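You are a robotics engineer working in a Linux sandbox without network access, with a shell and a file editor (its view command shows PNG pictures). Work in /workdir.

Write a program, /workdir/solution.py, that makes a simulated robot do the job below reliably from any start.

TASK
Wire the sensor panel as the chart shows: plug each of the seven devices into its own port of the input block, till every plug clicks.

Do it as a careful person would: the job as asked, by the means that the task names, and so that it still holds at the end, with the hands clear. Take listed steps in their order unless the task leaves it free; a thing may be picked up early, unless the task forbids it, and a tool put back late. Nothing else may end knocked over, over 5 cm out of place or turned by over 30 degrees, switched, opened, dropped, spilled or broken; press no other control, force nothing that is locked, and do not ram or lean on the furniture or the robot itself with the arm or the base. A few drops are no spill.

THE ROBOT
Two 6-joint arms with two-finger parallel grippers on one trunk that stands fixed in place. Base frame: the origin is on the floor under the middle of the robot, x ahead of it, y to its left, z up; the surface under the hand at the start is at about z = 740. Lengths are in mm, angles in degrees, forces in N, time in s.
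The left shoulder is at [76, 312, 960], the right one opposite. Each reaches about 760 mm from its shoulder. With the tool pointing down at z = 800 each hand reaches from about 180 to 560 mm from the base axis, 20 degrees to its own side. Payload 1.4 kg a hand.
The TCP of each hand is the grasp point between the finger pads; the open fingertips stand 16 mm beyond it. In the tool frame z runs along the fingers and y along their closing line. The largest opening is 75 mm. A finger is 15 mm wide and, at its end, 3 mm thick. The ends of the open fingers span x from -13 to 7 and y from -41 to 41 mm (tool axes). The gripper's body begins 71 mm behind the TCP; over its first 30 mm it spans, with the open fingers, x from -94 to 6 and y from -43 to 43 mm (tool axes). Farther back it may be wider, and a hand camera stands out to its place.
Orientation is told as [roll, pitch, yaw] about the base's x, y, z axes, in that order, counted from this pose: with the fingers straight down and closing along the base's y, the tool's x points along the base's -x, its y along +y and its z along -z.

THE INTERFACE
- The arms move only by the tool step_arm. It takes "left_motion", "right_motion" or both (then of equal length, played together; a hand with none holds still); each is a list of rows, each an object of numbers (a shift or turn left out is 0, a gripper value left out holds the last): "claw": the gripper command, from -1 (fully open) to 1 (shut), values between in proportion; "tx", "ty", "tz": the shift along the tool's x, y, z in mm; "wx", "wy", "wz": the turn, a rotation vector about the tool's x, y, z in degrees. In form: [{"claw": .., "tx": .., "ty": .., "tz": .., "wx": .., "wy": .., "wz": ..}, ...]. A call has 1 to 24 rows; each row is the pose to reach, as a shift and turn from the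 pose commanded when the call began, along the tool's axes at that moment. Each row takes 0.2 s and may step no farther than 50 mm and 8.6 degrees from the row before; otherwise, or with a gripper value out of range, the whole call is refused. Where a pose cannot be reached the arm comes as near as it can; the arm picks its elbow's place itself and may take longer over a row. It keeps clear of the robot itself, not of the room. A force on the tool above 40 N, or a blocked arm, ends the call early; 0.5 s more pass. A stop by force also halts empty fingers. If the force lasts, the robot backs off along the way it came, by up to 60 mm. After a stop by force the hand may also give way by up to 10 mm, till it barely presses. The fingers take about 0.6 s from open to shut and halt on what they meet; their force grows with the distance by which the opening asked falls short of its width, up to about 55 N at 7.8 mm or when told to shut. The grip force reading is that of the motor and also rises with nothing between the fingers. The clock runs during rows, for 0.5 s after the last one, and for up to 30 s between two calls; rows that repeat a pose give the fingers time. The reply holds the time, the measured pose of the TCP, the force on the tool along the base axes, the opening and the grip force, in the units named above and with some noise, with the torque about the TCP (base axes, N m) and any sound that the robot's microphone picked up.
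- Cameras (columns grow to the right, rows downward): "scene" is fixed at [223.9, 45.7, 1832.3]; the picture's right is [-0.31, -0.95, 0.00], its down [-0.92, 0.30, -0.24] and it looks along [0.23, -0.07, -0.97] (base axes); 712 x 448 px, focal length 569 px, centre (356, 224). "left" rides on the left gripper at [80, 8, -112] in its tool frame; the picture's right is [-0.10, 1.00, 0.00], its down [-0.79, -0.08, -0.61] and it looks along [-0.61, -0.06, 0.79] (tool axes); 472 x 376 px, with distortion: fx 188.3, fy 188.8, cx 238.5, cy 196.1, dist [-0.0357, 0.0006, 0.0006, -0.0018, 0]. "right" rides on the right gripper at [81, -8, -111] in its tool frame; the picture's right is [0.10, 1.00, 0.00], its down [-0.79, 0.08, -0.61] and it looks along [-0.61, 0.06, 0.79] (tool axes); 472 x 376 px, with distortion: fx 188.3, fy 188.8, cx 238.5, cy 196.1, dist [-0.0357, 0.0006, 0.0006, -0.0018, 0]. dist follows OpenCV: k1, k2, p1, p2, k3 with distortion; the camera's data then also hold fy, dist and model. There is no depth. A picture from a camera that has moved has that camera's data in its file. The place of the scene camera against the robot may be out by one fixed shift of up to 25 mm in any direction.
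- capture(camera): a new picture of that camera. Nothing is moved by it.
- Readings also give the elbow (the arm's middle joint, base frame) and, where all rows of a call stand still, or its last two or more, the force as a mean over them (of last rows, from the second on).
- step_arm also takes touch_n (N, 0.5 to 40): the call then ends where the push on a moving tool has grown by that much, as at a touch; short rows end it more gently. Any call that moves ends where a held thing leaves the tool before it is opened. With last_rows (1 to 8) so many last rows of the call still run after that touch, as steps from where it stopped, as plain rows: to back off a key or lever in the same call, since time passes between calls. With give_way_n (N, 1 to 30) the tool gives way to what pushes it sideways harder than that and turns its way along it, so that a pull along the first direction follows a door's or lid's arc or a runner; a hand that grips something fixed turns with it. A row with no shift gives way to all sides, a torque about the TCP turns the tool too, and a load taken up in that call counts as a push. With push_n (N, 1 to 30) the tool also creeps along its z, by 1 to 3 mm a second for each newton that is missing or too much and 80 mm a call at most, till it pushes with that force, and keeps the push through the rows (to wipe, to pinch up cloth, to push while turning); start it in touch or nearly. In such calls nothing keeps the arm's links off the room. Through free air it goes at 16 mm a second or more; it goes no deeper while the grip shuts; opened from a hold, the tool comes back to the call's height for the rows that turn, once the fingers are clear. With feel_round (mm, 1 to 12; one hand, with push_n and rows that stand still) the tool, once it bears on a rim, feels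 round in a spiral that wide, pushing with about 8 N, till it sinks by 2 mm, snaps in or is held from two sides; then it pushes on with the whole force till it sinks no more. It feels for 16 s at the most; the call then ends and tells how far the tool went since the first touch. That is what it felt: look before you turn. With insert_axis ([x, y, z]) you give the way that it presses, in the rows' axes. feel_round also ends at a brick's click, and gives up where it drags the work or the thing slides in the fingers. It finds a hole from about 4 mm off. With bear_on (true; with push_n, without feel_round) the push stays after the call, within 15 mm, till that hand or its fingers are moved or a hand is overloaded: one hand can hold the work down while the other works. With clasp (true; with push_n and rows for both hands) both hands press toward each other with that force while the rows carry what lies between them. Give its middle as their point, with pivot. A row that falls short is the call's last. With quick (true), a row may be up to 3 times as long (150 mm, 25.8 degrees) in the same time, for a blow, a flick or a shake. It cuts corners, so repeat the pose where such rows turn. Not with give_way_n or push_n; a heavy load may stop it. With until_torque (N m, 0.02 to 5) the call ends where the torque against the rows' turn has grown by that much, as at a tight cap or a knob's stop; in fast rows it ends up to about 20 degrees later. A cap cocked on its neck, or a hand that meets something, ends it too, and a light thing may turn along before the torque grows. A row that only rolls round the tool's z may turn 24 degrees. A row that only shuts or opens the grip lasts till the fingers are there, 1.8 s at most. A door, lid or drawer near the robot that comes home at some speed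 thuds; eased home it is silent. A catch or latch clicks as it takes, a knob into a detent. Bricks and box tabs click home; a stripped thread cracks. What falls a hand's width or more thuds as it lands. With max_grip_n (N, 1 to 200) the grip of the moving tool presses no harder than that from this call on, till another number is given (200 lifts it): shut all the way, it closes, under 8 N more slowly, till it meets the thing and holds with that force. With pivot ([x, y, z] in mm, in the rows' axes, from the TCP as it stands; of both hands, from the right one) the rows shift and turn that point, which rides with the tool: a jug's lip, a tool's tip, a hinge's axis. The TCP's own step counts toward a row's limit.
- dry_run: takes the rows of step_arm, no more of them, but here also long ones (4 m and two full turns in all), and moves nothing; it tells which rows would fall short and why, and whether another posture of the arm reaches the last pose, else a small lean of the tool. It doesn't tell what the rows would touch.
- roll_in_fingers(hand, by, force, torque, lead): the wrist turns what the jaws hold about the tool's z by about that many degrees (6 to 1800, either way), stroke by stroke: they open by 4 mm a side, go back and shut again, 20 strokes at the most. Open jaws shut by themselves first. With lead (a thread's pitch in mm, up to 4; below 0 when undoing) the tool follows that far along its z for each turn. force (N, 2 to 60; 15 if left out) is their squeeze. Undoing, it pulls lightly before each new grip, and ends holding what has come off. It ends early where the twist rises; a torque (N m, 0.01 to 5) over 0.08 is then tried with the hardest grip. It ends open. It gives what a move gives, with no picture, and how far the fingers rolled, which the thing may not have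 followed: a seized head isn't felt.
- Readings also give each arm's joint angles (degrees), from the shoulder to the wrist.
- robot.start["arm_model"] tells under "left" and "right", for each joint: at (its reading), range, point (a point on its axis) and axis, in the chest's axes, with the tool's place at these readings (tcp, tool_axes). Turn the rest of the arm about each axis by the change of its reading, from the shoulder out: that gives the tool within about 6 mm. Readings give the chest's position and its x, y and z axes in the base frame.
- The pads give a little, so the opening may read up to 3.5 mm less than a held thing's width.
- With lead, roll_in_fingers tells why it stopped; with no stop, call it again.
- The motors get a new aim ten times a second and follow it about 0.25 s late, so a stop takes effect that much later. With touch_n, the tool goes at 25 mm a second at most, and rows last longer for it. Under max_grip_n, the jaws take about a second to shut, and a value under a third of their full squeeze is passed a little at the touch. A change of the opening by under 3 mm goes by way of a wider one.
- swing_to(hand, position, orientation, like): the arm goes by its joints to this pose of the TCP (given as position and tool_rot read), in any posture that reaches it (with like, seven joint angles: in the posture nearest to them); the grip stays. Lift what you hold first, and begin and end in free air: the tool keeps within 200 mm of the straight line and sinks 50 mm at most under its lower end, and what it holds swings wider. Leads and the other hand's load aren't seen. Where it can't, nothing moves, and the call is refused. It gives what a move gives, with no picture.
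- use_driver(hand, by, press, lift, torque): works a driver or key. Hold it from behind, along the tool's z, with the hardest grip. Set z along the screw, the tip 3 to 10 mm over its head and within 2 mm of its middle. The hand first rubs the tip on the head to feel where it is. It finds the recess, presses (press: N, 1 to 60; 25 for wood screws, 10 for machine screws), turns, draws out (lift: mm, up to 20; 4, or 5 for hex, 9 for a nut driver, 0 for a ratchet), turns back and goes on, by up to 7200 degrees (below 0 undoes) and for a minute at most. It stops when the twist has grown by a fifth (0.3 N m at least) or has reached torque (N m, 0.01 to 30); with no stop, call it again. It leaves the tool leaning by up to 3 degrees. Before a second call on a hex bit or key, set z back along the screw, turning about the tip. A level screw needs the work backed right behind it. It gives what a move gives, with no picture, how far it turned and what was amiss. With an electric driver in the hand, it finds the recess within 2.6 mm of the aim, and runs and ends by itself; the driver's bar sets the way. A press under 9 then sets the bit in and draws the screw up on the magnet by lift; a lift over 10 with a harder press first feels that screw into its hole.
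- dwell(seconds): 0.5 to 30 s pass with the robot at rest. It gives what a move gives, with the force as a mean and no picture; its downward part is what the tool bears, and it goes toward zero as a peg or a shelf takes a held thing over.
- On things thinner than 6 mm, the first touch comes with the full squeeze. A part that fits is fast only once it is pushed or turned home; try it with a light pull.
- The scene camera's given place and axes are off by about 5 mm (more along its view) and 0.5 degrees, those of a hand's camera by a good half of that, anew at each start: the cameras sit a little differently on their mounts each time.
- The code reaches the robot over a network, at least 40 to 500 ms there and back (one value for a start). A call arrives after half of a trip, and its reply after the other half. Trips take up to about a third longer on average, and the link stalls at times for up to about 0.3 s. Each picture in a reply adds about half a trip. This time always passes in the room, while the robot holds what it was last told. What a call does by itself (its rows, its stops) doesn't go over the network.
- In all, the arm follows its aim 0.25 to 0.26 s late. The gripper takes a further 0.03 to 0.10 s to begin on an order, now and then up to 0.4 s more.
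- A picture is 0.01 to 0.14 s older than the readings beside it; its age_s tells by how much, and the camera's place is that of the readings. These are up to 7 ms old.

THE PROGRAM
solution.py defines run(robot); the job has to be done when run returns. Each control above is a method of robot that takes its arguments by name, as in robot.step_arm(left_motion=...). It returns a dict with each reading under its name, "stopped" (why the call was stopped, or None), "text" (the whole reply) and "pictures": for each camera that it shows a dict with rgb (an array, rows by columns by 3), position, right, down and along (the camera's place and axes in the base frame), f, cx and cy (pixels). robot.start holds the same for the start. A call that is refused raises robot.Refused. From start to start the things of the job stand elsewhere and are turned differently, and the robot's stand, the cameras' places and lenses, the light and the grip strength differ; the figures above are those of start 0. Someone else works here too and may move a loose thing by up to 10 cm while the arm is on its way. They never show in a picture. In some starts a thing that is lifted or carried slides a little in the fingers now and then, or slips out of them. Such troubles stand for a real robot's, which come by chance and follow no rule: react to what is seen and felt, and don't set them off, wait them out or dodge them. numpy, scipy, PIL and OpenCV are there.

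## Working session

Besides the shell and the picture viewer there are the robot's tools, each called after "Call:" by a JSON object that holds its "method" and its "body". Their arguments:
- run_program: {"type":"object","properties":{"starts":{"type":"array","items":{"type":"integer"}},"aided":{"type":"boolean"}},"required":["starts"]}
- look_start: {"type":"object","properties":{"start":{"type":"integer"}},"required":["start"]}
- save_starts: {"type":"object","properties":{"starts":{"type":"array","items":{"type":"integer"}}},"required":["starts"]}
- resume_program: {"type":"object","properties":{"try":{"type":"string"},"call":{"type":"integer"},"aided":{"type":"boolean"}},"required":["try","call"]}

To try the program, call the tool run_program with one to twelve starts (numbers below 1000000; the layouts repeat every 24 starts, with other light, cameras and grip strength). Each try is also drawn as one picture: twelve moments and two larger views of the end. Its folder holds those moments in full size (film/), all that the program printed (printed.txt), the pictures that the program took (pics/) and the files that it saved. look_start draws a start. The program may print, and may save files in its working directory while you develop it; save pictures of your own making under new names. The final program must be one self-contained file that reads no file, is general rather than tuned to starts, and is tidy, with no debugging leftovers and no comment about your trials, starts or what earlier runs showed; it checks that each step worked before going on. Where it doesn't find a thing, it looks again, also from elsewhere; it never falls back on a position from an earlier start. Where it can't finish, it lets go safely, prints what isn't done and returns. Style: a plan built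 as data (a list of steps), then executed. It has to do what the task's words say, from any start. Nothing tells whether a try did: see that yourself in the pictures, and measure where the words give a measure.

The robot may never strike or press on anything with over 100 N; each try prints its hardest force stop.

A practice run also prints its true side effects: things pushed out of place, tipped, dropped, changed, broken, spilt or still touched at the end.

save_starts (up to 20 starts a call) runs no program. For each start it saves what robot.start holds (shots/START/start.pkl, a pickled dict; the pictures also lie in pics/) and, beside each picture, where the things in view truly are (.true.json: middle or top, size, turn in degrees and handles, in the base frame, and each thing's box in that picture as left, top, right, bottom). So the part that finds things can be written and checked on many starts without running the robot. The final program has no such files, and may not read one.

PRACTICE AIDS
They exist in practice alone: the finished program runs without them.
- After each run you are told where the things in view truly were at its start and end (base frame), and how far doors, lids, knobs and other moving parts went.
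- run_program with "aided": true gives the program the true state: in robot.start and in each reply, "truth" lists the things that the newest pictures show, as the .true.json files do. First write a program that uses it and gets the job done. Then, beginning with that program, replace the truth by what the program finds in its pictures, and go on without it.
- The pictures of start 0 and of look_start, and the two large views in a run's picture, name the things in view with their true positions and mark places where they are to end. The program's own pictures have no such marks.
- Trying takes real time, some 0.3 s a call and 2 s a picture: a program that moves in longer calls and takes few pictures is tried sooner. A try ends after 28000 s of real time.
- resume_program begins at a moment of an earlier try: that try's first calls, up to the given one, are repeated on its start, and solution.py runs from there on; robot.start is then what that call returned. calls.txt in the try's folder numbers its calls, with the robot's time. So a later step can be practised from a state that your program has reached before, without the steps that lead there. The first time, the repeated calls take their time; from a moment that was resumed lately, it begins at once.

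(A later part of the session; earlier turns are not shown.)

View /workdir/tmp/z1.png

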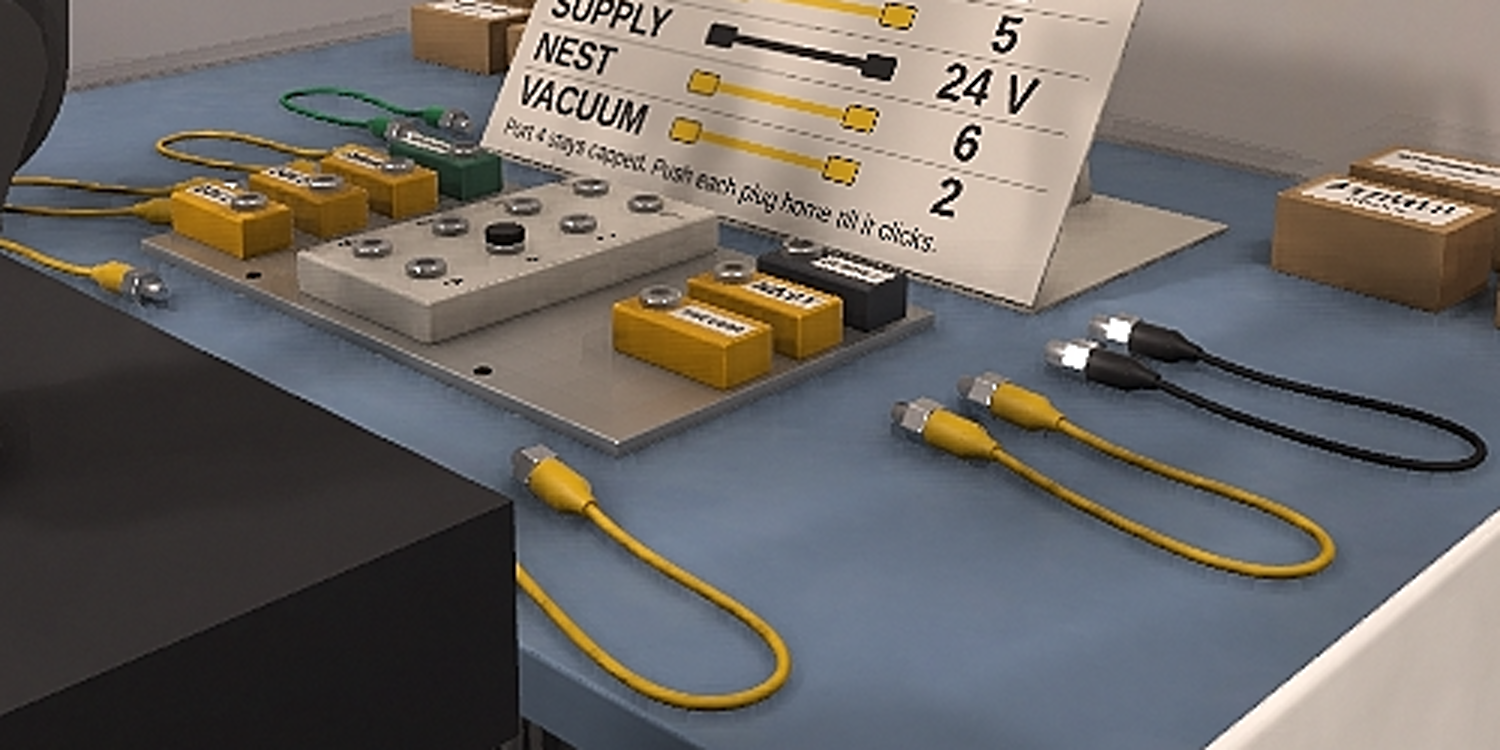

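View /workdir/tmp/z2.png

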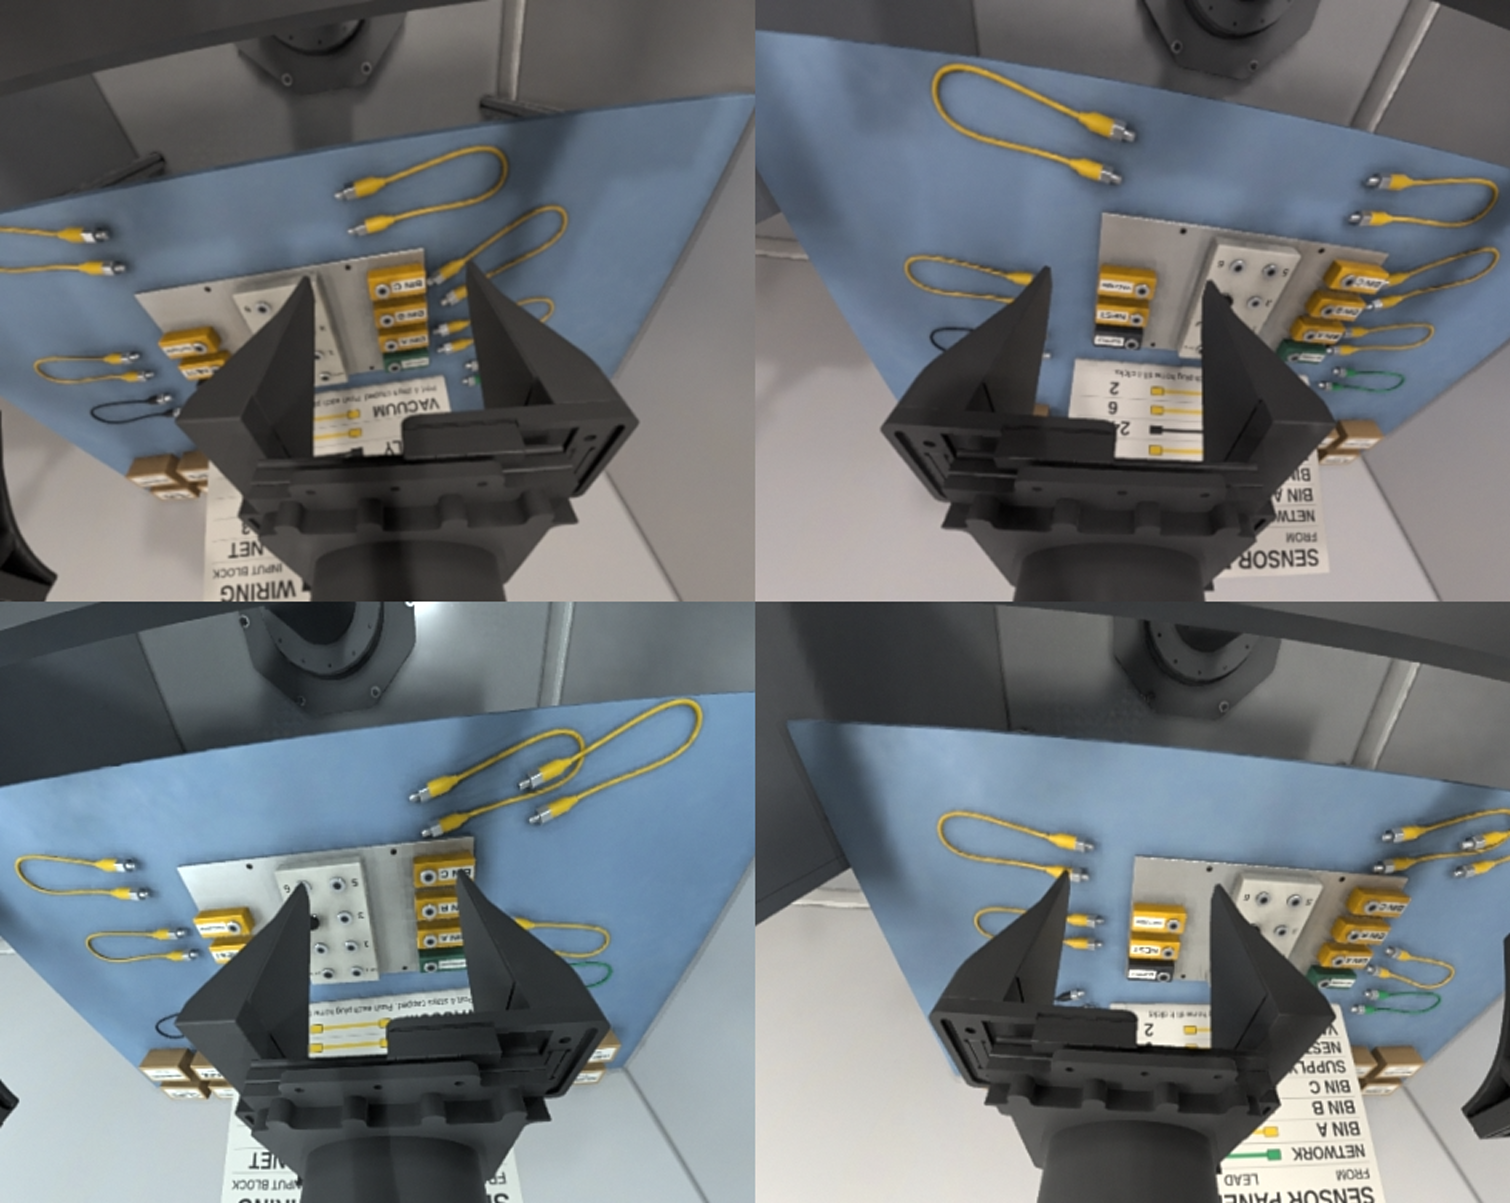

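```bash
cd /workdir; mkdir -p dev; cat > dev/kin.py <<'E'
import math
import numpy as np
import cv2
from scipy.spatial.transform import Rotation

DOWN_POSE = np.diag([-1.0, 1.0, -1.0])


def unit(v):
    v = np.asarray(v, float)
    return v / np.linalg.norm(v)


def rot(axis, deg):
    return cv2.Rodrigues(unit(axis) * math.radians(deg))[0]


def rotvec(R):
    return Rotation.from_matrix(R).as_rotvec()


def pose(R, p):
    T = np.eye(4)
    T[:3, :3] = R
    T[:3, 3] = p
    return T


def inv(T):
    return pose(T[:3, :3].T, -T[:3, :3].T @ T[:3, 3])


def rpy_to_axes(rpy):
    return Rotation.from_euler('xyz', rpy, degrees=True).as_matrix() @ DOWN_POSE


def axes_to_rpy(R):
    return Rotation.from_matrix(R @ DOWN_POSE).as_euler('xyz', degrees=True)


class Chain:
    JOINTS = [0, 1, 3, 4, 5, 6]

    def __init__(self, start, side):
        m = start['arm_model'][side]
        chest = np.array(start['chest position'])
        self.at = np.array(m['at'])[self.JOINTS]
        self.lo, self.hi = np.array(m['range'])[self.JOINTS].T
        self.point = np.array(m['point'])[self.JOINTS] + chest
        self.axis = np.array([unit(m['axis'][j]) for j in self.JOINTS])
        u, _, vt = np.linalg.svd(np.array(m['tool_axes']).T)
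        self.tool = pose(u @ vt, np.array(m['tcp']) + chest)

    def forward(self, q):
        R, p = np.eye(3), np.zeros(3)
        points, axes = [], []
        for a, c, d in zip(self.axis, self.point, np.radians(q - self.at)):
            points.append(R @ c + p)
            axes.append(R @ a)
            Rj = cv2.Rodrigues(a * d)[0]
            p = p + R @ (c - Rj @ c)
            R = R @ Rj
        return pose(R, p) @ self.tool, np.array(points), np.array(axes)

    def solve(self, T, q0, margin=3.0, steps=40):
        q = np.array(q0, float)
        for _ in range(steps):
            F, points, axes = self.forward(q)
            e = np.r_[T[:3, 3] - F[:3, 3], 200 * cv2.Rodrigues(T[:3, :3] @ F[:3, :3].T)[0].ravel()]
            if np.linalg.norm(e) < 0.2:
                break
            J = np.vstack([np.cross(axes, F[:3, 3] - points).T, 200 * axes.T])
            dq = np.degrees(np.linalg.solve(J.T @ J + 30 * np.eye(6), J.T @ e))
            q = np.clip(q + dq / max(1, np.abs(dq).max() / 25), self.lo + margin, self.hi - margin)
        return q, np.linalg.norm(e)
E
cat > tmp/reach.py <<'E'
import sys; sys.path.insert(0,'dev')
from kin import *
import pickle
d=pickle.load(open('shots/0/start.pkl','rb'))
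ch=Chain(d,'left')
print(ch.tool, rpy_to_axes(d['left_tool_rot']))
def tool(yaw,tilt,roll=0):
    # tilt>0 camera side down
    return rot([0,0,1],yaw)@rot([1,0,0],roll)@rot([0,1,0],-tilt)@DOWN_POSE
print(tool(0,55))
def best(T):
    r=[]
    for q0 in [ch.at,[0,40,60,40,90,0],[0,40,60,0,90,90],[0,40,60,0,90,-90]]:
        q,e=ch.solve(T,q0); r.append((e,q))
        if e<0.3: break
    return min(r,key=lambda x:x[0])
for name,z,tilt in [('pickB',748,-32),('pickA',748,40),('vert',748,0),('insB',800,58),('insA',800,-45)]:
    print(name)
    for y in [250,120,0]:
      for x in [300,400,500,580,660]:
        s=''
        for yaw in range(-180,180,15):
            e,q=best(pose(tool(yaw,tilt),[x,y,z]))
            s+='#' if e<0.5 else '.'
            if yaw%90==75: s+=' '
        print(x,y,s)
E
python3 tmp/reach.py
```

```text
[[-9.99847204e-01 -1.63963414e-02 -6.06033903e-03  2.50700000e+02]
 [-1.64039063e-02  9.99864726e-01  1.20066564e-03  4.76600000e+02]
 [ 6.03983270e-03  1.29989541e-03 -9.99980915e-01  9.66400000e+02]
 [ 0.00000000e+00  0.00000000e+00  0.00000000e+00  1.00000000e+00]] [[-0.99986293 -0.01569816 -0.00526272]
 [-0.0157071   0.99987525  0.00166287]
 [ 0.00523596  0.0017453  -0.99998477]]
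[[-0.57357644  0.          0.81915204]
 [ 0.          1.          0.        ]
 [-0.81915204  0.         -0.57357644]]
pickB
300 250 ..#### ###### ###### ###... 
400 250 ...### #####. ###### ###... 
500 250 ....## ##.... .....# ###... 
580 250 ....## ...... ...... ##.... 
660 250 ...... ...... ...... ...... 
300 120 .##### ###### ###### #..... 
400 120 ..#### ##.... ..#### #..... 
500 120 ...### ...... ....## #..... 
580 120 ...#.. ...... ...... #..... 
660 120 ...... ...... ...... ...... 
300 0 ###### ...... ###### ...... 
400 0 .####. ...... ..#### ...... 
500 0 ..##.. ...... .....# #..... 
580 0 ..#... ...... ...... #..... 
660 0 ...... ...... ...... ...... 
pickA
300 250 .....# ###### ###### ...... 
400 250 .....# ###### ###### ...... 
500 250 .....# ###### ###### #..... 
580 250 ...... ###### ###### ...... 
660 250 ...... ..#### ####.. ...... 
300 120 ....## ###### ####.. ...... 
400 120 ....## ###### #####. ...... 
500 120 ....## ###### ###### ...... 
580 120 ...... ###### ####.. ...... 
660 120 ...... ...### ##.... ...... 
300 0 ..#### ###### ####.. ...... 
400 0 ...### ###### ####.. ...... 
500 0 ....## ###### ####.. ...... 
580 0 ...... .##### ##.... ...... 
660 0 ...... ...... ...... ...... 
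vert
300 250 ...### ###### ###### ##.... 
400 250 ....## ###### ###### ##.... 
500 250 ....## ###### ###### ##.... 
580 250 ....## #..... .....# ##.... 
660 250 ...... ...... ...... ...... 
300 120 ..#### ###### ###### ...... 
400 120 ...### ###### ###### #..... 
500 120 ...### ###### ###### #..... 
580 120 ...#.. ...... ...... ...... 
660 120 ...... ...... ...... ...... 
300 0 .##### ###### #####. ...... 
400 0 ..#### ###### ###### ...... 
500 0 ..##.. ...... ....## ...... 
580 0 ...... ...... ...... ...... 
660 0 ...... ...... ...... ...... 
insB
300 250 ...... .##... ..###. ...... 
400 250 ...... ###### ###### ...... 
500 250 ...... ###### ###### ...... 
580 250 ...... .##### ###### ...... 
660 250 ...... ..#### #####. ...... 
300 120 .....# ###### ###... ...... 
400 120 .....# ###### ####.. ...... 
500 120 .....# ###### #####. ...... 
580 120 ...... ###### ####.. ...... 
660 120 ...... .##### ###... ...... 
300 0 ...### ###### ###... ...... 
400 0 ....## ###### ####.. ...... 
500 0 .....# ###### ####.. ...... 
580 0 ...... ###### ###... ...... 
660 0 ...... ..#### ##.... ...... 
insA
300 250 ..#### ###### ###### ###... 
400 250 ...### ##.... ....## ###... 
500 250 ....## #..... .....# ###... 
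580 250 ....## ...... ...... .#.... 
660 250 ...... ...... ...... ...... 
300 120 .##### #..... .##### #..... 
400 120 ..#### ...... ...### #..... 
500 120 ...##. ...... .....# #..... 
580 120 ...#.. ...... ...... #..... 
660 120 ...... ...... ...... ...... 
300 0 #####. ...... ..#### ...... 
400 0 .###.. ...... ...### ...... 
500 0 ..##.. ...... .....# ...... 
580 0 ..#... ...... ...... #..... 
660 0 ...... ...... ...... ...... 
```

```bash
cd /workdir; cat > dev/base.py <<'E'

import pickle, time

def tool_axes(yaw, tilt, roll=0.0):
    return rot([0, 0, 1], yaw) @ rot([1, 0, 0], roll) @ rot([0, 1, 0], -tilt) @ DOWN_POSE


def row_of(T0, T, claw=None):
    D = inv(T0) @ T
    w = np.degrees(rotvec(D[:3, :3]))
    row = dict(zip(('tx', 'ty', 'tz', 'wx', 'wy', 'wz'), (round(float(v), 3) for v in np.r_[D[:3, 3], w])))
    if claw is not None:
        row['claw'] = float(claw)
    return row


def between(A, B, s):
    w = rotvec(B[:3, :3] @ A[:3, :3].T)
    return pose(cv2.Rodrigues(w * s)[0] @ A[:3, :3], A[:3, 3] + s * (B[:3, 3] - A[:3, 3]))


def apart(A, B):
    return np.linalg.norm(A[:3, 3] - B[:3, 3]), np.degrees(np.linalg.norm(rotvec(B[:3, :3] @ A[:3, :3].T)))


class Rig:
    def __init__(self, robot):
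        self.robot = robot
        self.last = dict(robot.start)
        self.log = []
        self.n = 0

    def call(self, name, **kw):
        t0 = time.time()
        r = getattr(self.robot, name)(**kw)
        self.n += 1
        self.last.update({k: v for k, v in r.items()})
        self.log.append((name, kw, r))
        print(f'#{self.n} {name} real {time.time()-t0:.1f}s t={r.get("t")} stopped={r.get("stopped")} pics={list(r.get("pictures") or [])}')
        return r

    def read(self, side):
        return pose(rpy_to_axes(self.last[side + '_tool_rot']), self.last[side + '_position'])

    def show(self, side):
        L = self.last
        print('   ', side, L[side + '_position'], L[side + '_tool_rot'], 'F', L[side + '_ft_force'], 'gap', L[side + '_finger_gap'], L[side + '_grasp_force'], 'q', L[side + '_joint angles'])

    def move(self, side, T, claw=None, mm=35, deg=7, hold=1, **kw):
        A = self.read(side)
        d, a = apart(A, T)
        n = max(1, math.ceil(max(d / mm, a / deg)))
        path = [between(A, T, (i + 1) / n) for i in range(n)] + [T] * hold
        while path:
            part, path = path[:24], path[24:]
            r = self.call('step_arm', **{side + '_motion': [row_of(A, P, claw) for P in part]}, **kw)
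            A = part[-1]
            if r['stopped']:
                break
        self.show(side)
        return r

    def save(self):
        pickle.dump((self.robot.start, self.log), open('log.pkl', 'wb'))
E
cat > dev/exp1.py <<'E'

def run(robot):
    import os
    print(os.getcwd(), os.listdir('.'), os.cpu_count())
    rig = Rig(robot)
    r = rig.move('left', pose(tool_axes(0, 0), [400, 150, 950]))
    print(r['text']); print(r.keys())
    r = rig.call('capture', camera='left')
    print(r['text']); print(r.keys())
    for yaw, tilt, p in [(0, -30, [440, 60, 880]), (0, -15, [520, 0, 850]), (60, -30, [450, 0, 850]), (90, -32, [470, 100, 850]), (90, -32, [480, 280, 820]), (0, 30, [480, 100, 850]), (0, 55, [480, 60, 850])]:
        rig.move('left', pose(tool_axes(yaw, tilt), p))
        rig.call('capture', camera='left')
    rig.move('left', pose(tool_axes(0, 0), [400, 60, 900]), claw=0.57)
    rig.move('right', pose(tool_axes(90-180, 0)*0+tool_axes(90, 50), [400, -200, 930]))
    rig.call('capture', camera='right')
    rig.call('capture', camera='left')
    rig.call('capture', camera='scene')
    rig.save()
E
cat dev/kin.py dev/base.py dev/exp1.py > solution.py
```

```text
(no output)
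```

Call:
{"method": "run_program", "body": {"starts": [16], "aided": true}}

```text
start 16: the program ran to its end; ended at 29 s after 21 calls; force stops 0; side effects: none; picture: runs/004_start16/film.png
truly, at the start (base frame, mm): green lead middle [617.0, 403.0, 743.0]; green plug middle [629.0, 307.0, 748.0], turned -3.0 degrees; green plug middle [587.0, 311.0, 748.0], turned -3.0 degrees; yellow lead middle [492.0, 379.0, 743.0]; yellow plug middle [524.0, 288.0, 748.0], turned 9.0 degrees; yellow plug middle [483.0, 283.0, 748.0], turned 9.0 degrees; yellow lead middle [397.0, 358.0, 743.0]; yellow plug middle [429.0, 267.0, 748.0], turned 9.0 degrees; yellow plug middle [388.0, 262.0, 748.0], turned 9.0 degrees; yellow lead middle [295.0, 350.0, 743.0]; yellow plug middle [327.0, 259.0, 748.0], turned 9.0 degrees; yellow plug middle [285.0, 254.0, 748.0], turned 9.0 degrees; black lead middle [582.0, -289.0, 743.0]; black plug middle [595.0, -193.0, 748.0], turned 7.0 degrees; black plug middle [553.0, -197.0, 748.0], turned 7.0 degrees; yellow lead middle [491.0, -307.0, 743.0]
truly, at the end (base frame, mm): green lead middle [617.0, 403.0, 743.0]; green plug middle [629.0, 307.0, 748.0], turned -3.0 degrees; green plug middle [587.0, 311.0, 748.0], turned -3.0 degrees; yellow lead middle [492.0, 379.0, 743.0]; yellow plug middle [524.0, 288.0, 748.0], turned 9.0 degrees; yellow plug middle [483.0, 283.0, 748.0], turned 9.0 degrees; yellow lead middle [397.0, 358.0, 743.0]; yellow plug middle [429.0, 267.0, 748.0], turned 9.0 degrees; yellow plug middle [388.0, 262.0, 748.0], turned 9.0 degrees; yellow lead middle [295.0, 350.0, 743.0]; yellow plug middle [327.0, 259.0, 748.0], turned 9.0 degrees; yellow plug middle [285.0, 254.0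, 748.0], turned 9.0 degrees; black lead middle [582.0, -289.0, 743.0]; black plug middle [595.0, -193.0, 748.0], turned 7.0 degrees; black plug middle [553.0, -197.0, 748.0], turned 7.0 degrees; yellow lead middle [491.0, -307.0, 743.0]
t', 'right_ft_force', 'right_torque', 'right_finger_gap', 'right_grasp_force', 'right_joint angles', 'right_elbow', "left joints allow a turn about the tool's z of", 'chest position', 'chest axes', 'truth', 'pictures'])
#2 capture real 0.8s t=None stopped=None pics=['left']
taken
dict_keys(['stopped', 'text', 'taken', 'truth', 'pictures'])
#3 step_arm real 0.5s t=4.6 stopped=None pics=[]
    left [421.4, 128.0, 925.8] [-0.3, 4.9, -0.3] F [-10.0, 5.2, -4.3] gap 74.7 0.0 q [22.2, 45.1, 0.0, 55.3, 84.1, 87.9, 21.9]
#4 capture real 0.6s t=None stopped=None pics=['left']
#5 step_arm real 0.5s t=6.0 stopped=None pics=[]
    left [425.7, 124.0, 928.9] [-0.8, 3.7, -0.1] F [-13.0, 6.0, -5.4] gap 74.7 0.1 q [22.4, 45.3, 0.0, 53.9, 84.0, 87.8, 22.3]
#6 capture real 0.6s t=None stopped=None pics=['left']
#7 step_arm real 0.6s t=7.7 stopped=None pics=[]
    left [426.6, 105.7, 913.0] [-2.8, 7.1, 8.0] F [-14.9, 6.2, -4.8] gap 74.7 0.0 q [22.4, 48.6, 0.0, 52.5, 83.6, 84.0, 30.3]
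#8 capture real 0.6s t=None stopped=None pics=['left']
#9 step_arm real 1.3s t=11.7 stopped=None pics=[]
    left [446.1, 102.9, 833.9] [6.2, 29.4, 92.8] F [9.5, -0.8, -2.9] gap 74.7 0.1 q [10.9, 40.0, 0.0, 95.2, 44.1, 60.0, 102.2]
#10 capture real 0.9s t=None stopped=None pics=['left']
#11 step_arm real 0.9s t=14.2 stopped=None pics=[]
    left [478.7, 281.8, 830.4] [-1.7, 32.0, 91.3] F [-9.5, -3.1, 1.5] gap 74.7 0.0 q [-14.6, 46.4, 0.0, 86.0, 53.9, 58.5, 75.4]
#12 capture real 0.7s t=None stopped=None pics=['left']
#13 step_arm real 1.8s t=18.8 stopped=None pics=[]
    left [476.1, 98.0, 842.1] [-2.1, -27.6, 0.8] F [9.5, -4.3, -1.4] gap 74.7 0.2 q [27.5, 33.2, 0.0, 95.0, 26.2, 100.8, 25.3]
#14 capture real 0.9s t=None stopped=None pics=['left']
#15 step_arm real 0.8s t=20.9 stopped=None pics=[]
    left [479.4, 59.9, 847.9] [0.6, -54.6, -1.3] F [6.7, -4.5, -3.2] gap 74.7 0.1 q [37.7, 28.0, 0.0, 116.3, -12.5, 119.5, 23.3]
#16 capture real 0.7s t=None stopped=None pics=['left']
#17 step_arm real 2.0s t=23.9 stopped=None pics=[]
    left [401.4, 61.6, 913.6] [0.0, -4.2, -0.7] F [-8.8, 5.6, -3.3] gap 16.0 0.2 q [32.6, 39.1, 0.0, 66.5, 70.8, 92.2, 31.8]
#18 step_arm real 3.0s t=27.8 stopped=None pics=[]
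    right [393.6, -205.7, 926.2] [1.2, -48.6, 87.8] F [-7.1, 0.9, -1.5] gap 75.0 0.1 q [-0.2, 15.6, 0.0, 104.5, 59.5, 41.4, -88.4]
#19 capture real 0.9s t=None stopped=None pics=['right']
#20 capture real 0.7s t=None stopped=None pics=['left']
#21 capture real 0.8s t=None stopped=None pics=['scene']
```

```bash
cd /workdir; ls -R runs/004_start16 | head -60; head -c 3500 runs/004_start16/printed.txt; echo; cat runs/004_start16/calls.txt | cut -c1-250
```

```text
runs/004_start16:
calls.txt
film
film.png
log.pkl
pics
printed.txt
solution.py

runs/004_start16/film:
00_0s.png
01_6s.png
02_6s.png
03_12s.png
04_12s.png
05_19s.png
06_19s.png
07_28s.png
08_28s.png
09_29s.png
10_29s.png
11_29s.png

runs/004_start16/pics:
000_left.json
000_left.png
000_right.json
000_right.png
000_scene.json
000_scene.png
002_left.json
002_left.png
004_left.json
004_left.png
007_left.json
007_left.png
009_left.json
009_left.png
012_left.json
012_left.png
014_left.json
014_left.png
017_left.json
017_left.png
019_left.json
019_left.png
023_right.json
023_right.png
024_left.json
024_left.png
025_scene.json
025_scene.png
/workdir/runs/004_start16 ['.link', 'solution.py', 'printed.txt', 'pics'] 2
#1 step_arm real 1.2s t=3.1 stopped=None pics=[]
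    left [398.9, 150.1, 953.9] [-0.9, -0.5, -0.9] F [-9.9, 5.2, -4.5] gap 74.7 0.0 q [21.2, 31.0, 0.0, 70.9, 77.4, 89.3, 20.3]
t: 3.1
left_position: [398.9, 150.1, 953.9]
left_tool_rot: [-0.9, -0.5, -0.9]
left_ft_force: [-9.9, 5.2, -4.5]
left_torque: [-0.08, -0.06, -0.1]
left_finger_gap: 74.7
left_grasp_force: 0.0
left_joint angles: [21.2, 31.0, 0.0, 70.9, 77.4, 89.3, 20.3]
left_elbow: [205.0, 244.4, 1184.4]
right_position: [272.5, -446.6, 967.7]
right_tool_rot: [0.4, 1.0, -0.8]
right_ft_force: [-0.2, 0.3, -0.4]
right_torque: [-0.02, 0.03, -0.02]
right_finger_gap: 75.0
right_grasp_force: 0.1
right_joint angles: [-29.7, 6.2, 0.0, 101.0, 73.8, 90.2, -29.0]
right_elbow: [102.7, -323.8, 1219.8]
left joints allow a turn about the tool's z of: [140.0, -100.0]
chest position: [0.2, -0.0, 959.9]
chest axes: [[1.0, 0.0, 0.0], [0.0, 1.0, 0.0], [0.0, 0.0, 1.0]]
dict_keys(['stopped', 'text', 't', 'left_position', 'left_tool_rot', 'left_ft_force', 'left_torque', 'left_finger_gap', 'left_grasp_force', 'left_joint angles', 'left_elbow', 'right_position', 'right_tool_rot', 'right_ft_force', 'right_torque', 'right_finger_gap', 'right_grasp_force', 'right_joint angles', 'right_elbow', "left joints allow a turn about the tool's z of", 'chest position', 'chest axes', 'truth', 'pictures'])
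#2 capture real 0.8s t=None stopped=None pics=['left']
taken
dict_keys(['stopped', 'text', 'taken', 'truth', 'pictures'])
#3 step_arm real 0.5s t=4.6 stopped=None pics=[]
    left [421.4, 128.0, 925.8] [-0.3, 4.9, -0.3] F [-10.0, 5.2, -4.3] gap 74.7 0.0 q [22.2, 45.1, 0.0, 55.3, 84.1, 87.9, 21.9]
#4 capture real 0.6s t=None stopped=None pics=['left']
#5 step_arm real 0.5s t=6.0 stopped=None pics=[]
    left [425.7, 124.0, 928.9] [-0.8, 3.7, -0.1] F [-13.0, 6.0, -5.4] gap 74.7 0.1 q [22.4, 45.3, 0.0, 53.9, 84.0, 87.8, 22.3]
#6 capture real 0.6s t=None stopped=None pics=['left']
#7 step_arm real 0.6s t=7.7 stopped=None pics=[]
    left [426.6, 105.7, 913.0] [-2.8, 7.1, 8.0] F [-14.9, 6.2, -4.8] gap 74.7 0.0 q [22.4, 48.6, 0.0, 52.5, 83.6, 84.0, 30.3]
#8 capture real 0.6s t=None stopped=None pics=['left']
#9 step_arm real 1.3s t=11.7 stopped=None pics=[]
    left [446.1, 102.9, 833.9] [6.2, 29.4, 92.8] F [9.5, -0.8, -2.9] gap 74.7 0.1 q [10.9, 40.0, 0.0, 95.2, 44.1, 60.0, 102.2]
#10 capture real 0.9s t=None stopped=None pics=['left']
#11 step_arm real 0.9s t=14.2 stopped=None pics=[]
    left [478.7, 281.8, 830.4] [-1.7, 32.0, 91.3] F [-9.5, -3.1, 1.5] gap 74.7 0.0 q [-14.6, 46.4, 0.0, 86.0, 53.9, 58.5, 75.4]
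#12 capture real 0.7s t=None stopped=None pics=['left']
#13 step_arm real 1.8s t=18.8 stopped=None pics=[]
    left [476.1, 98.0, 842.1] [-2.1, -27.6, 0.8] F [9.5, -4.3, -1.4] gap 74.7 0.2 q [27.5, 33.2, 0.0, 95.0, 26.2, 100.8, 25.3]
#14 capture real 0.9s t=None stopped=None pics=['left']
#15 step_arm real 0.8s t=20.9 stopped=None pics=[]
    left [479.4, 59.9, 847.9] [0.6, -54.6, -1.3] F [6.7, -4.5, -3.2] gap 74.7 0.1 q [37.7, 28.0, 0.0, 116.3, -12.5, 119.5, 23.3]
#16 capture real 0.7s t=None stopped=None pics=['left']
#17 step_arm real 2.0s t=23.9 stopped=None pics=[]
    left [401.4, 61.6, 913.6] [0.0, -4.2, -0.7] F [-8.8, 5.6, -3.3] gap 16.0 0.2 q [32.6, 39.1, 0.0, 66.5, 70.8, 92.2, 31.8]
#18 step_arm real 3.0s t=27.8 stopped=None pics=[]
    right [393.6, -205.7, 926.2] [1.2, -48.6, 87.8] F [-7.1, 0.9, -1.5] gap 75.0 0.1 q [-0.2, 15.6, 0.0, 1
1 3.1 s step_arm
2 3.3 s capture
3 4.6 s step_arm
4 4.9 s capture
5 6.0 s step_arm
6 6.2 s capture
7 7.7 s step_arm
8 8.0 s capture
9 11.7 s step_arm
10 11.9 s capture
11 14.2 s step_arm
12 14.5 s capture
13 18.8 s step_arm
14 19.0 s capture
15 20.9 s step_arm
16 21.2 s capture
17 23.9 s step_arm
18 27.8 s step_arm
19 28.1 s capture
20 28.5 s capture
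21 28.9 s capture
```

View /workdir/runs/004_start16/film.png

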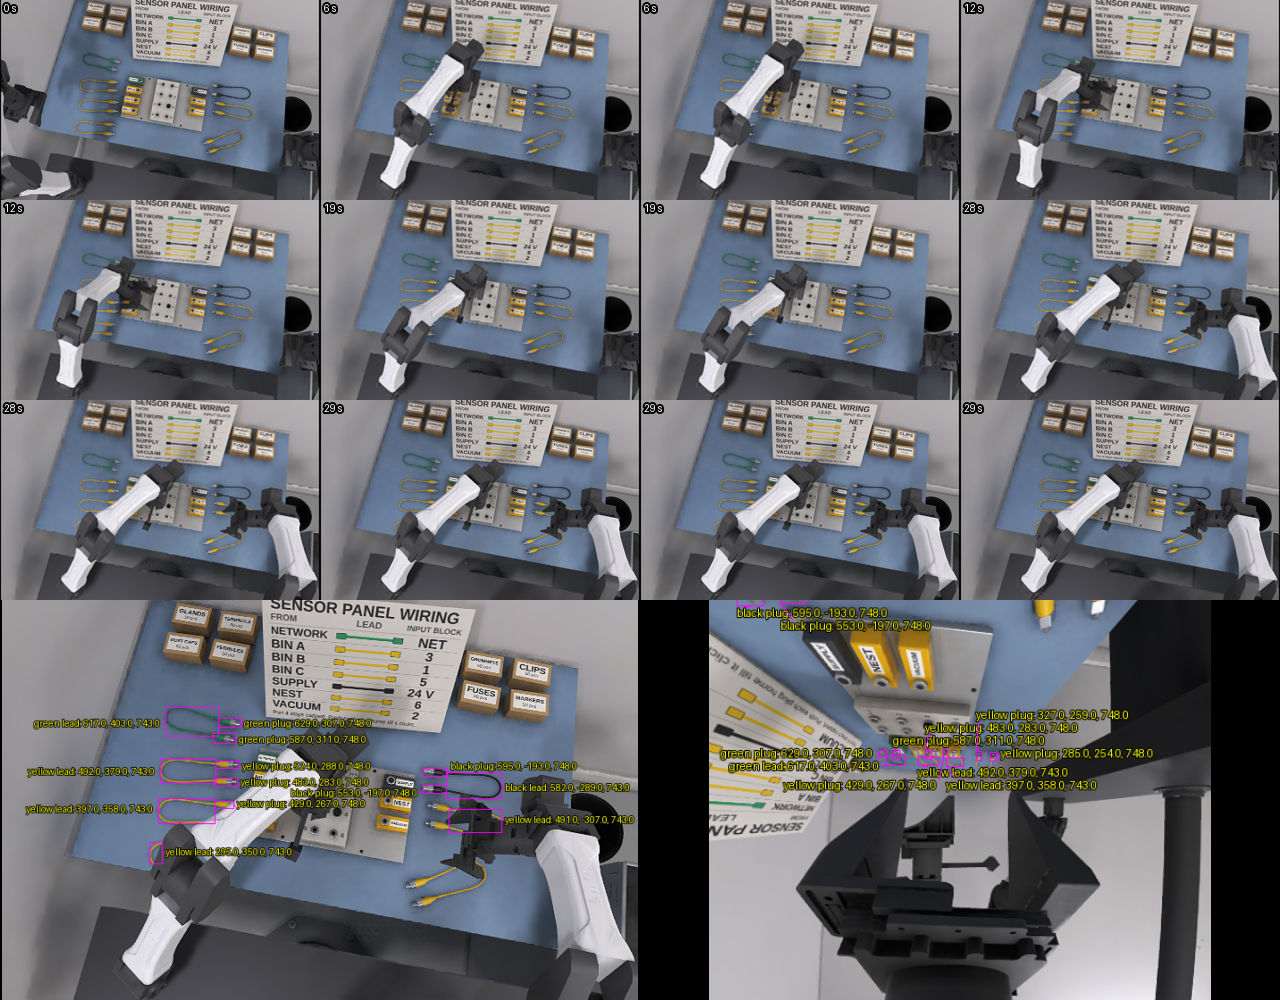

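```bash
cd /workdir; python3 -c "
import pickle
s,log=pickle.load(open('runs/004_start16/log.pkl','rb'))
for i in [2,4,8]:
    print([l for l in log[i][2]['text'].split('\n') if not l.startswith(('left_','right_','chest'))], [k for k in log[i][2] if not k.startswith(('left_','right_'))])
print(log[1][2]['truth'])
"
cat > dev/sheet.py <<'E'
import sys, cv2, numpy as np
# usage: sheet.py out scale cols files...
out,scale,cols=sys.argv[1],float(sys.argv[2]),int(sys.argv[3])
ims=[]
for f in sys.argv[4:]:
    im=cv2.imread(f); im=cv2.resize(im,None,fx=scale,fy=scale,interpolation=cv2.INTER_CUBIC if scale>1 else cv2.INTER_AREA)
    cv2.putText(im,f.split('/')[-1][:-4],(5,18),0,0.55,(0,0,255),2); ims.append(im)
h=max(i.shape[0] for i in ims); w=max(i.shape[1] for i in ims)
rows=(len(ims)+cols-1)//cols
M=np.zeros((rows*h,cols*w,3),np.uint8)
for k,i in enumerate(ims): M[(k//cols)*h:(k//cols)*h+i.shape[0],(k%cols)*w:(k%cols)*w+i.shape[1]]=i
cv2.imwrite(out,M)
E
P=runs/004_start16/pics; python3 dev/sheet.py tmp/a.png 1.3 3 $P/004_left.png $P/012_left.png $P/014_left.png $P/017_left.png $P/019_left.png $P/023_right.png
```

```text
['t: 4.6', 'left hand out of reach, approached as far as the arm can: row 2 (row 2: joint 4 at its end (1 is at the shoulder); short by 17.0 mm and 4.0 degrees)', "left joints allow a turn about the tool's z of: [140.0, -90.0]"] ['stopped', 'text', 't', 'left hand out of reach, approached as far as the arm can', "left joints allow a turn about the tool's z of", 'chest position', 'chest axes', 'truth', 'pictures']
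['t: 6.0', 'left hand out of reach, approached as far as the arm can: row 1 (row 1: joint 4 at its end (1 is at the shoulder); short by 26.0 mm and 2.0 degrees)', "left joints allow a turn about the tool's z of: [140.0, -90.0]"] ['stopped', 'text', 't', 'left hand out of reach, approached as far as the arm can', "left joints allow a turn about the tool's z of", 'chest position', 'chest axes', 'truth', 'pictures']
['t: 11.7', "left joints allow a turn about the tool's z of: [230.0, -10.0]"] ['stopped', 'text', 't', "left joints allow a turn about the tool's z of", 'chest position', 'chest axes', 'truth', 'pictures']
[{'name': 'green lead', 'centre': [617.0, 403.0, 743.0], 'corners': [[605.0, 458.0, 742.0], [589.0, 336.0, 748.0], [631.0, 332.0, 748.0], [638.0, 455.0, 742.0]], 'top_z': 748.0}, {'name': 'green plug', 'centre': [629.0, 307.0, 748.0], 'size': [19.0, 16.0, 53.0], 'yaw': -3.0, 'tilt': 91, 'foot_top_z': [735.0, 761.0]}, {'name': 'green plug', 'centre': [587.0, 311.0, 748.0], 'size': [19.0, 16.0, 53.0], 'yaw': -3.0, 'tilt': 91, 'foot_top_z': [735.0, 761.0]}, {'name': 'yellow lead', 'centre': [492.0, 379.0, 743.0], 'corners': [[502.0, 434.0, 742.0], [469.0, 430.0, 742.0], [480.0, 307.0, 748.0], [521.0, 312.0, 748.0]], 'top_z': 748.0}, {'name': 'yellow plug', 'centre': [524.0, 288.0, 748.0], 'size': [19.0, 16.0, 53.0], 'yaw': 9.0, 'tilt': 91, 'foot_top_z': [735.0, 761.0]}, {'name': 'yellow plug', 'centre': [483.0, 283.0, 748.0], 'size': [19.0, 16.0, 53.0], 'yaw': 9.0, 'tilt': 91, 'foot_top_z': [735.0, 761.0]}, {'name': 'yellow lead', 'centre': [397.0, 358.0, 743.0], 'corners': [[407.0, 413.0, 742.0], [374.0, 409.0, 742.0], [385.0, 286.0, 748.0], [427.0, 291.0, 748.0]], 'top_z': 748.0}, {'name': 'yellow plug', 'centre': [429.0, 267.0, 748.0], 'size': [19.0, 16.0, 53.0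], 'yaw': 9.0, 'tilt': 91, 'foot_top_z': [735.0, 761.0]}, {'name': 'yellow plug', 'centre': [388.0, 262.0, 748.0], 'size': [19.0, 16.0, 53.0], 'yaw': 9.0, 'tilt': 91, 'foot_top_z': [735.0, 761.0]}, {'name': 'yellow lead', 'centre': [295.0, 350.0, 743.0], 'corners': [[306.0, 405.0, 742.0], [273.0, 401.0, 742.0], [282.0, 278.0, 748.0], [324.0, 283.0, 748.0]], 'top_z': 748.0}, {'name': 'yellow plug', 'centre': [327.0, 259.0, 748.0], 'size': [19.0, 16.0, 53.0], 'yaw': 9.0, 'tilt': 91, 'foot_top_z': [735.0, 761.0]}, {'name': 'yellow plug', 'centre': [285.0, 254.0, 748.0], 'size': [19.0, 16.0, 53.0], 'yaw': 9.0, 'tilt': 91, 'foot_top_z': [735.0, 761.0]}, {'name': 'black lead', 'centre': [582.0, -289.0, 743.0], 'corners': [[597.0, -218.0, 748.0], [555.0, -221.0, 748.0], [570.0, -344.0, 742.0], [603.0, -341.0, 742.0]], 'top_z': 748.0}, {'name': 'black plug', 'centre': [595.0, -193.0, 748.0], 'size': [19.0, 16.0, 53.0], 'yaw': 7.0, 'tilt': 91, 'foot_top_z': [735.0, 761.0]}, {'name': 'black plug', 'centre': [553.0, -197.0, 748.0], 'size': [19.0, 16.0, 53.0], 'yaw': 7.0, 'tilt': 91, 'foot_top_z': [735.0, 761.0]}, {'name': 'yellow lead', 'centre': [491.0, -307.0, 743.0], 'corners': [[512.0, -237.0, 748.0], [470.0, -237.0, 748.0], [474.0, -360.0, 742.0], [508.0, -360.0, 742.0]], 'top_z': 748.0}]
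```

View /workdir/tmp/a.png

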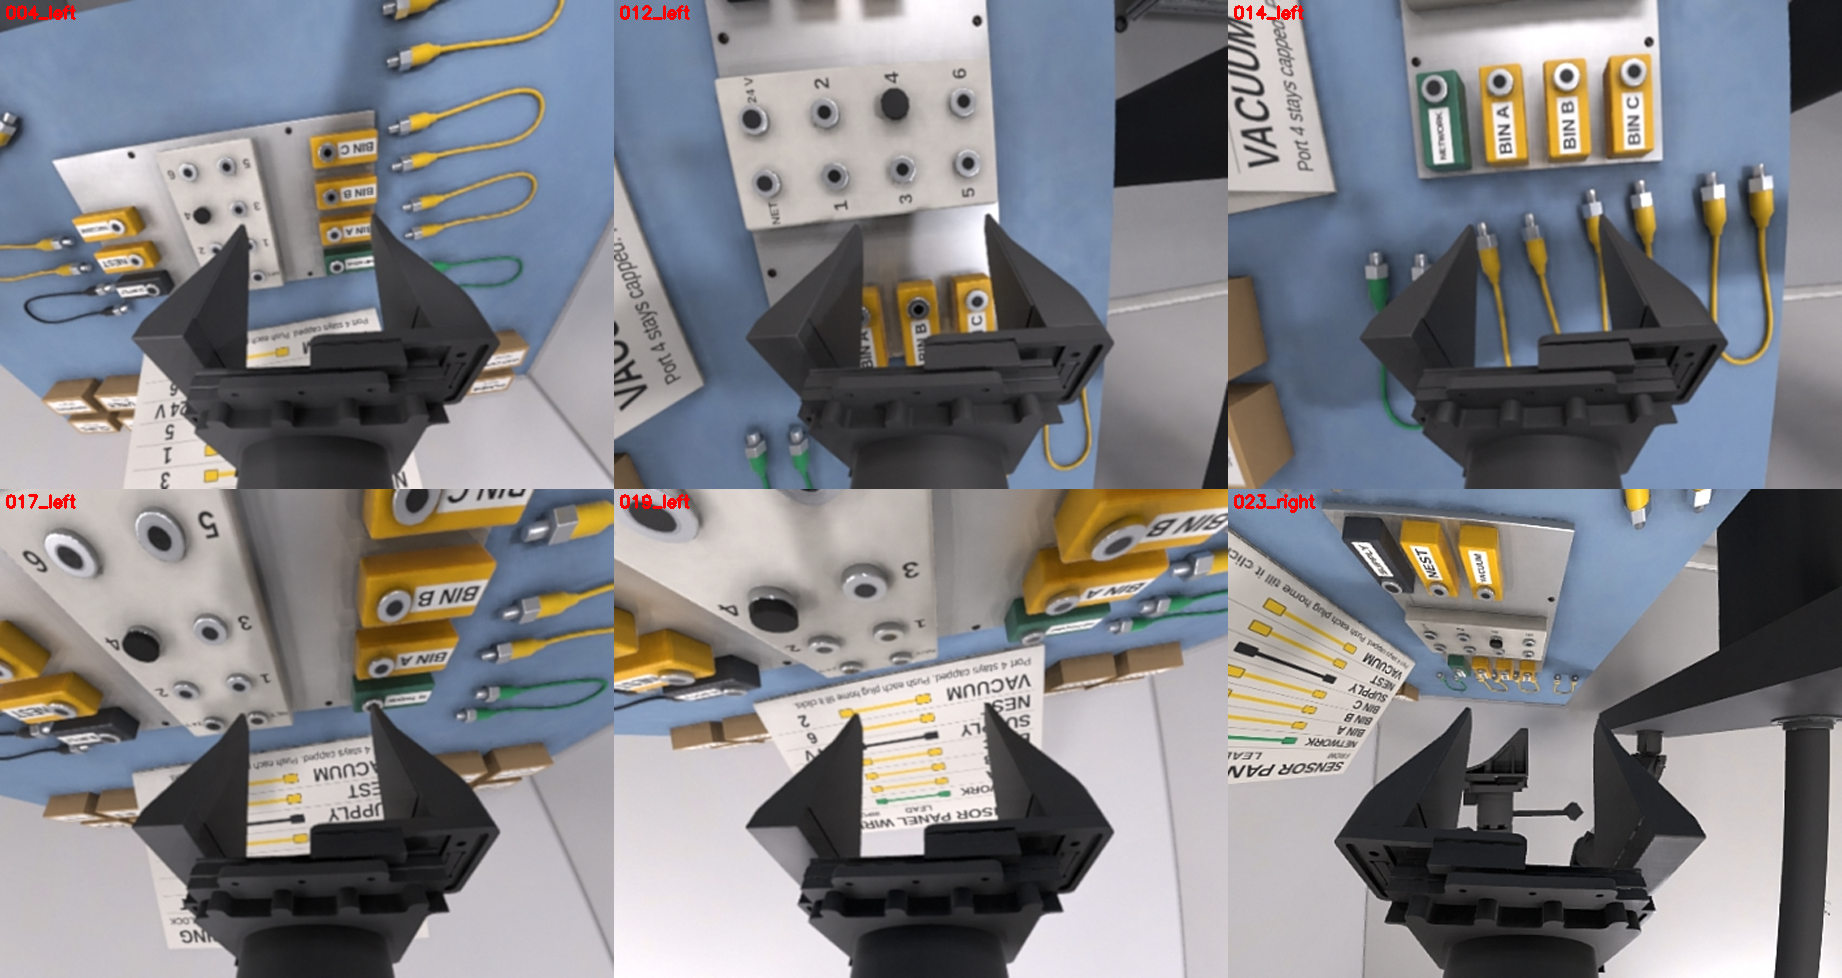

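```bash
cd /workdir; cat > dev/zoom.py <<'E'
import sys, cv2, numpy as np
# usage: zoom.py out file x0 y0 x1 y1 scale [more file x0 y0 x1 y1 scale]
def zoom(im,x0,y0,x1,y1,s,step=10):
    M=np.array([[s,0,-(x0-0.5)*s-0.5],[0,s,-(y0-0.5)*s-0.5]],float)
    z=cv2.warpAffine(im,M,(int((x1-x0)*s),int((y1-y0)*s)),flags=cv2.INTER_CUBIC)
    for x in range((x0//step+1)*step,x1,step):
        u=int((x-x0+0.5)*s); cv2.line(z,(u,0),(u,6),(0,0,255),1)
        if x%(2*step)==0: cv2.putText(z,str(x),(u-12,18),0,0.4,(0,0,255),1)
    for y in range((y0//step+1)*step,y1,step):
        v=int((y-y0+0.5)*s); cv2.line(z,(0,v),(6,v),(0,0,255),1)
        if y%(2*step)==0: cv2.putText(z,str(y),(8,v+4),0,0.4,(0,0,255),1)
    return z
if __name__=='__main__':
    a=sys.argv[2:]; zs=[]
    while a:
        zs.append(zoom(cv2.imread(a[0]),*map(int,a[1:5]),float(a[5]))); a=a[6:]
    h=max(z.shape[0] for z in zs)
    cv2.imwrite(sys.argv[1],np.hstack([np.pad(z,((0,h-z.shape[0]),(0,4),(0,0))) for z in zs]))
E
P=runs/004_start16/pics; python3 dev/zoom.py tmp/a.png $P/023_right.png 170 170 300 290 6 $P/014_left.png 90 0 430 260 3
python3 dev/zoom.py tmp/b.png $P/017_left.png 0 0 472 200 3.5
cat > tmp/blobs.py <<'E'
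import cv2, numpy as np
P='runs/004_start16/pics/'
for f in ['002_left','004_left','012_left','014_left','017_left','019_left','023_right']:
    im=cv2.imread(P+f+'.png'); g=im.max(2)
    n,l,st,c=cv2.connectedComponentsWithStats((g<75).astype(np.uint8))
    print(f,[(round(c[i][0],1),round(c[i][1],1),int(st[i,4])) for i in range(1,n) if 8<st[i,4]<900 and st[i,4]>0.6*st[i,2]*st[i,3]])
E
python3 tmp/blobs.py | sed 's/np.float64//g'
```

```text
002_left [((280.8), (25.2), 24), ((211.0), (106.8), 10), ((237.6), (123.3), 29), ((168.4), (133.8), 16), ((256.2), (132.9), 22), ((142.5), (138.3), 15), ((241.5), (153.3), 14), ((154.0), (166.2), 93), ((178.4), (162.1), 11), ((245.0), (178.0), 9), ((247.6), (199.3), 9), ((80.0), (215.8), 35), ((122.3), (215.9), 11), ((86.7), (277.9), 38)]
004_left [((1.1), (21.1), 9), ((221.5), (100.5), 12), ((251.5), (117.3), 34), ((100.5), (119.0), 10), ((173.8), (128.0), 20), ((144.0), (132.6), 21), ((254.3), (151.7), 26), ((155.2), (165.6), 114), ((183.1), (161.3), 15), ((256.6), (180.6), 13), ((258.8), (205.4), 14), ((197.9), (213.1), 14), ((116.0), (223.0), 13)]
012_left [((99.2), (0.5), 53), ((450.9), (0.2), 10), ((278.9), (15.6), 26), ((83.5), (29.3), 45), ((215.6), (80.2), 400), ((268.5), (77.4), 66), ((161.3), (85.9), 74), ((105.7), (91.3), 146), ((271.9), (125.1), 55), ((221.4), (130.0), 61), ((169.0), (135.0), 69), ((115.3), (140.7), 93), ((121.2), (209.6), 32), ((279.1), (231.6), 35), ((233.8), (238.1), 161), ((0.8), (252.6), 23), ((113.3), (335.3), 9)]
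014_left [((181.8), (3.6), 12), ((323.0), (31.6), 21), ((143.8), (47.5), 26), ((312.0), (54.5), 56), ((260.1), (58.1), 47), ((208.4), (62.2), 57), ((157.7), (67.2), 82), ((365.2), (141.6), 13)]
017_left [((320.0), (7.8), 247), ((416.2), (21.2), 40), ((122.2), (37.6), 223), ((53.5), (52.4), 182), ((303.0), (91.2), 93), ((395.4), (87.7), 18), ((161.1), (110.7), 75), ((108.5), (120.6), 508), ((292.9), (138.3), 42), ((183.3), (152.1), 32), ((388.2), (151.1), 23), ((142.3), (157.6), 26), ((252.5), (164.2), 10), ((370.5), (168.5), 20), ((411.5), (168.0), 12), ((197.4), (178.1), 19), ((163.8), (182.3), 29), ((227.8), (253.2), 51)]
019_left [((150.4), (0.4), 18), ((29.1), (21.0), 486), ((193.0), (77.8), 102), ((431.1), (82.1), 32), ((122.5), (96.6), 793), ((402.9), (99.2), 31), ((278.0), (106.1), 10), ((388.7), (129.9), 79), ((337.9), (139.8), 122), ((78.9), (181.8), 48), ((146.3), (315.6), 46)]
023_right [((161.7), (78.9), 17), ((197.5), (82.0), 16), ((154.7), (113.4), 9), ((206.0), (118.6), 55), ((175.0), (131.1), 93), ((285.5), (312.6), 13), ((286.7), (369.1), 19)]
```

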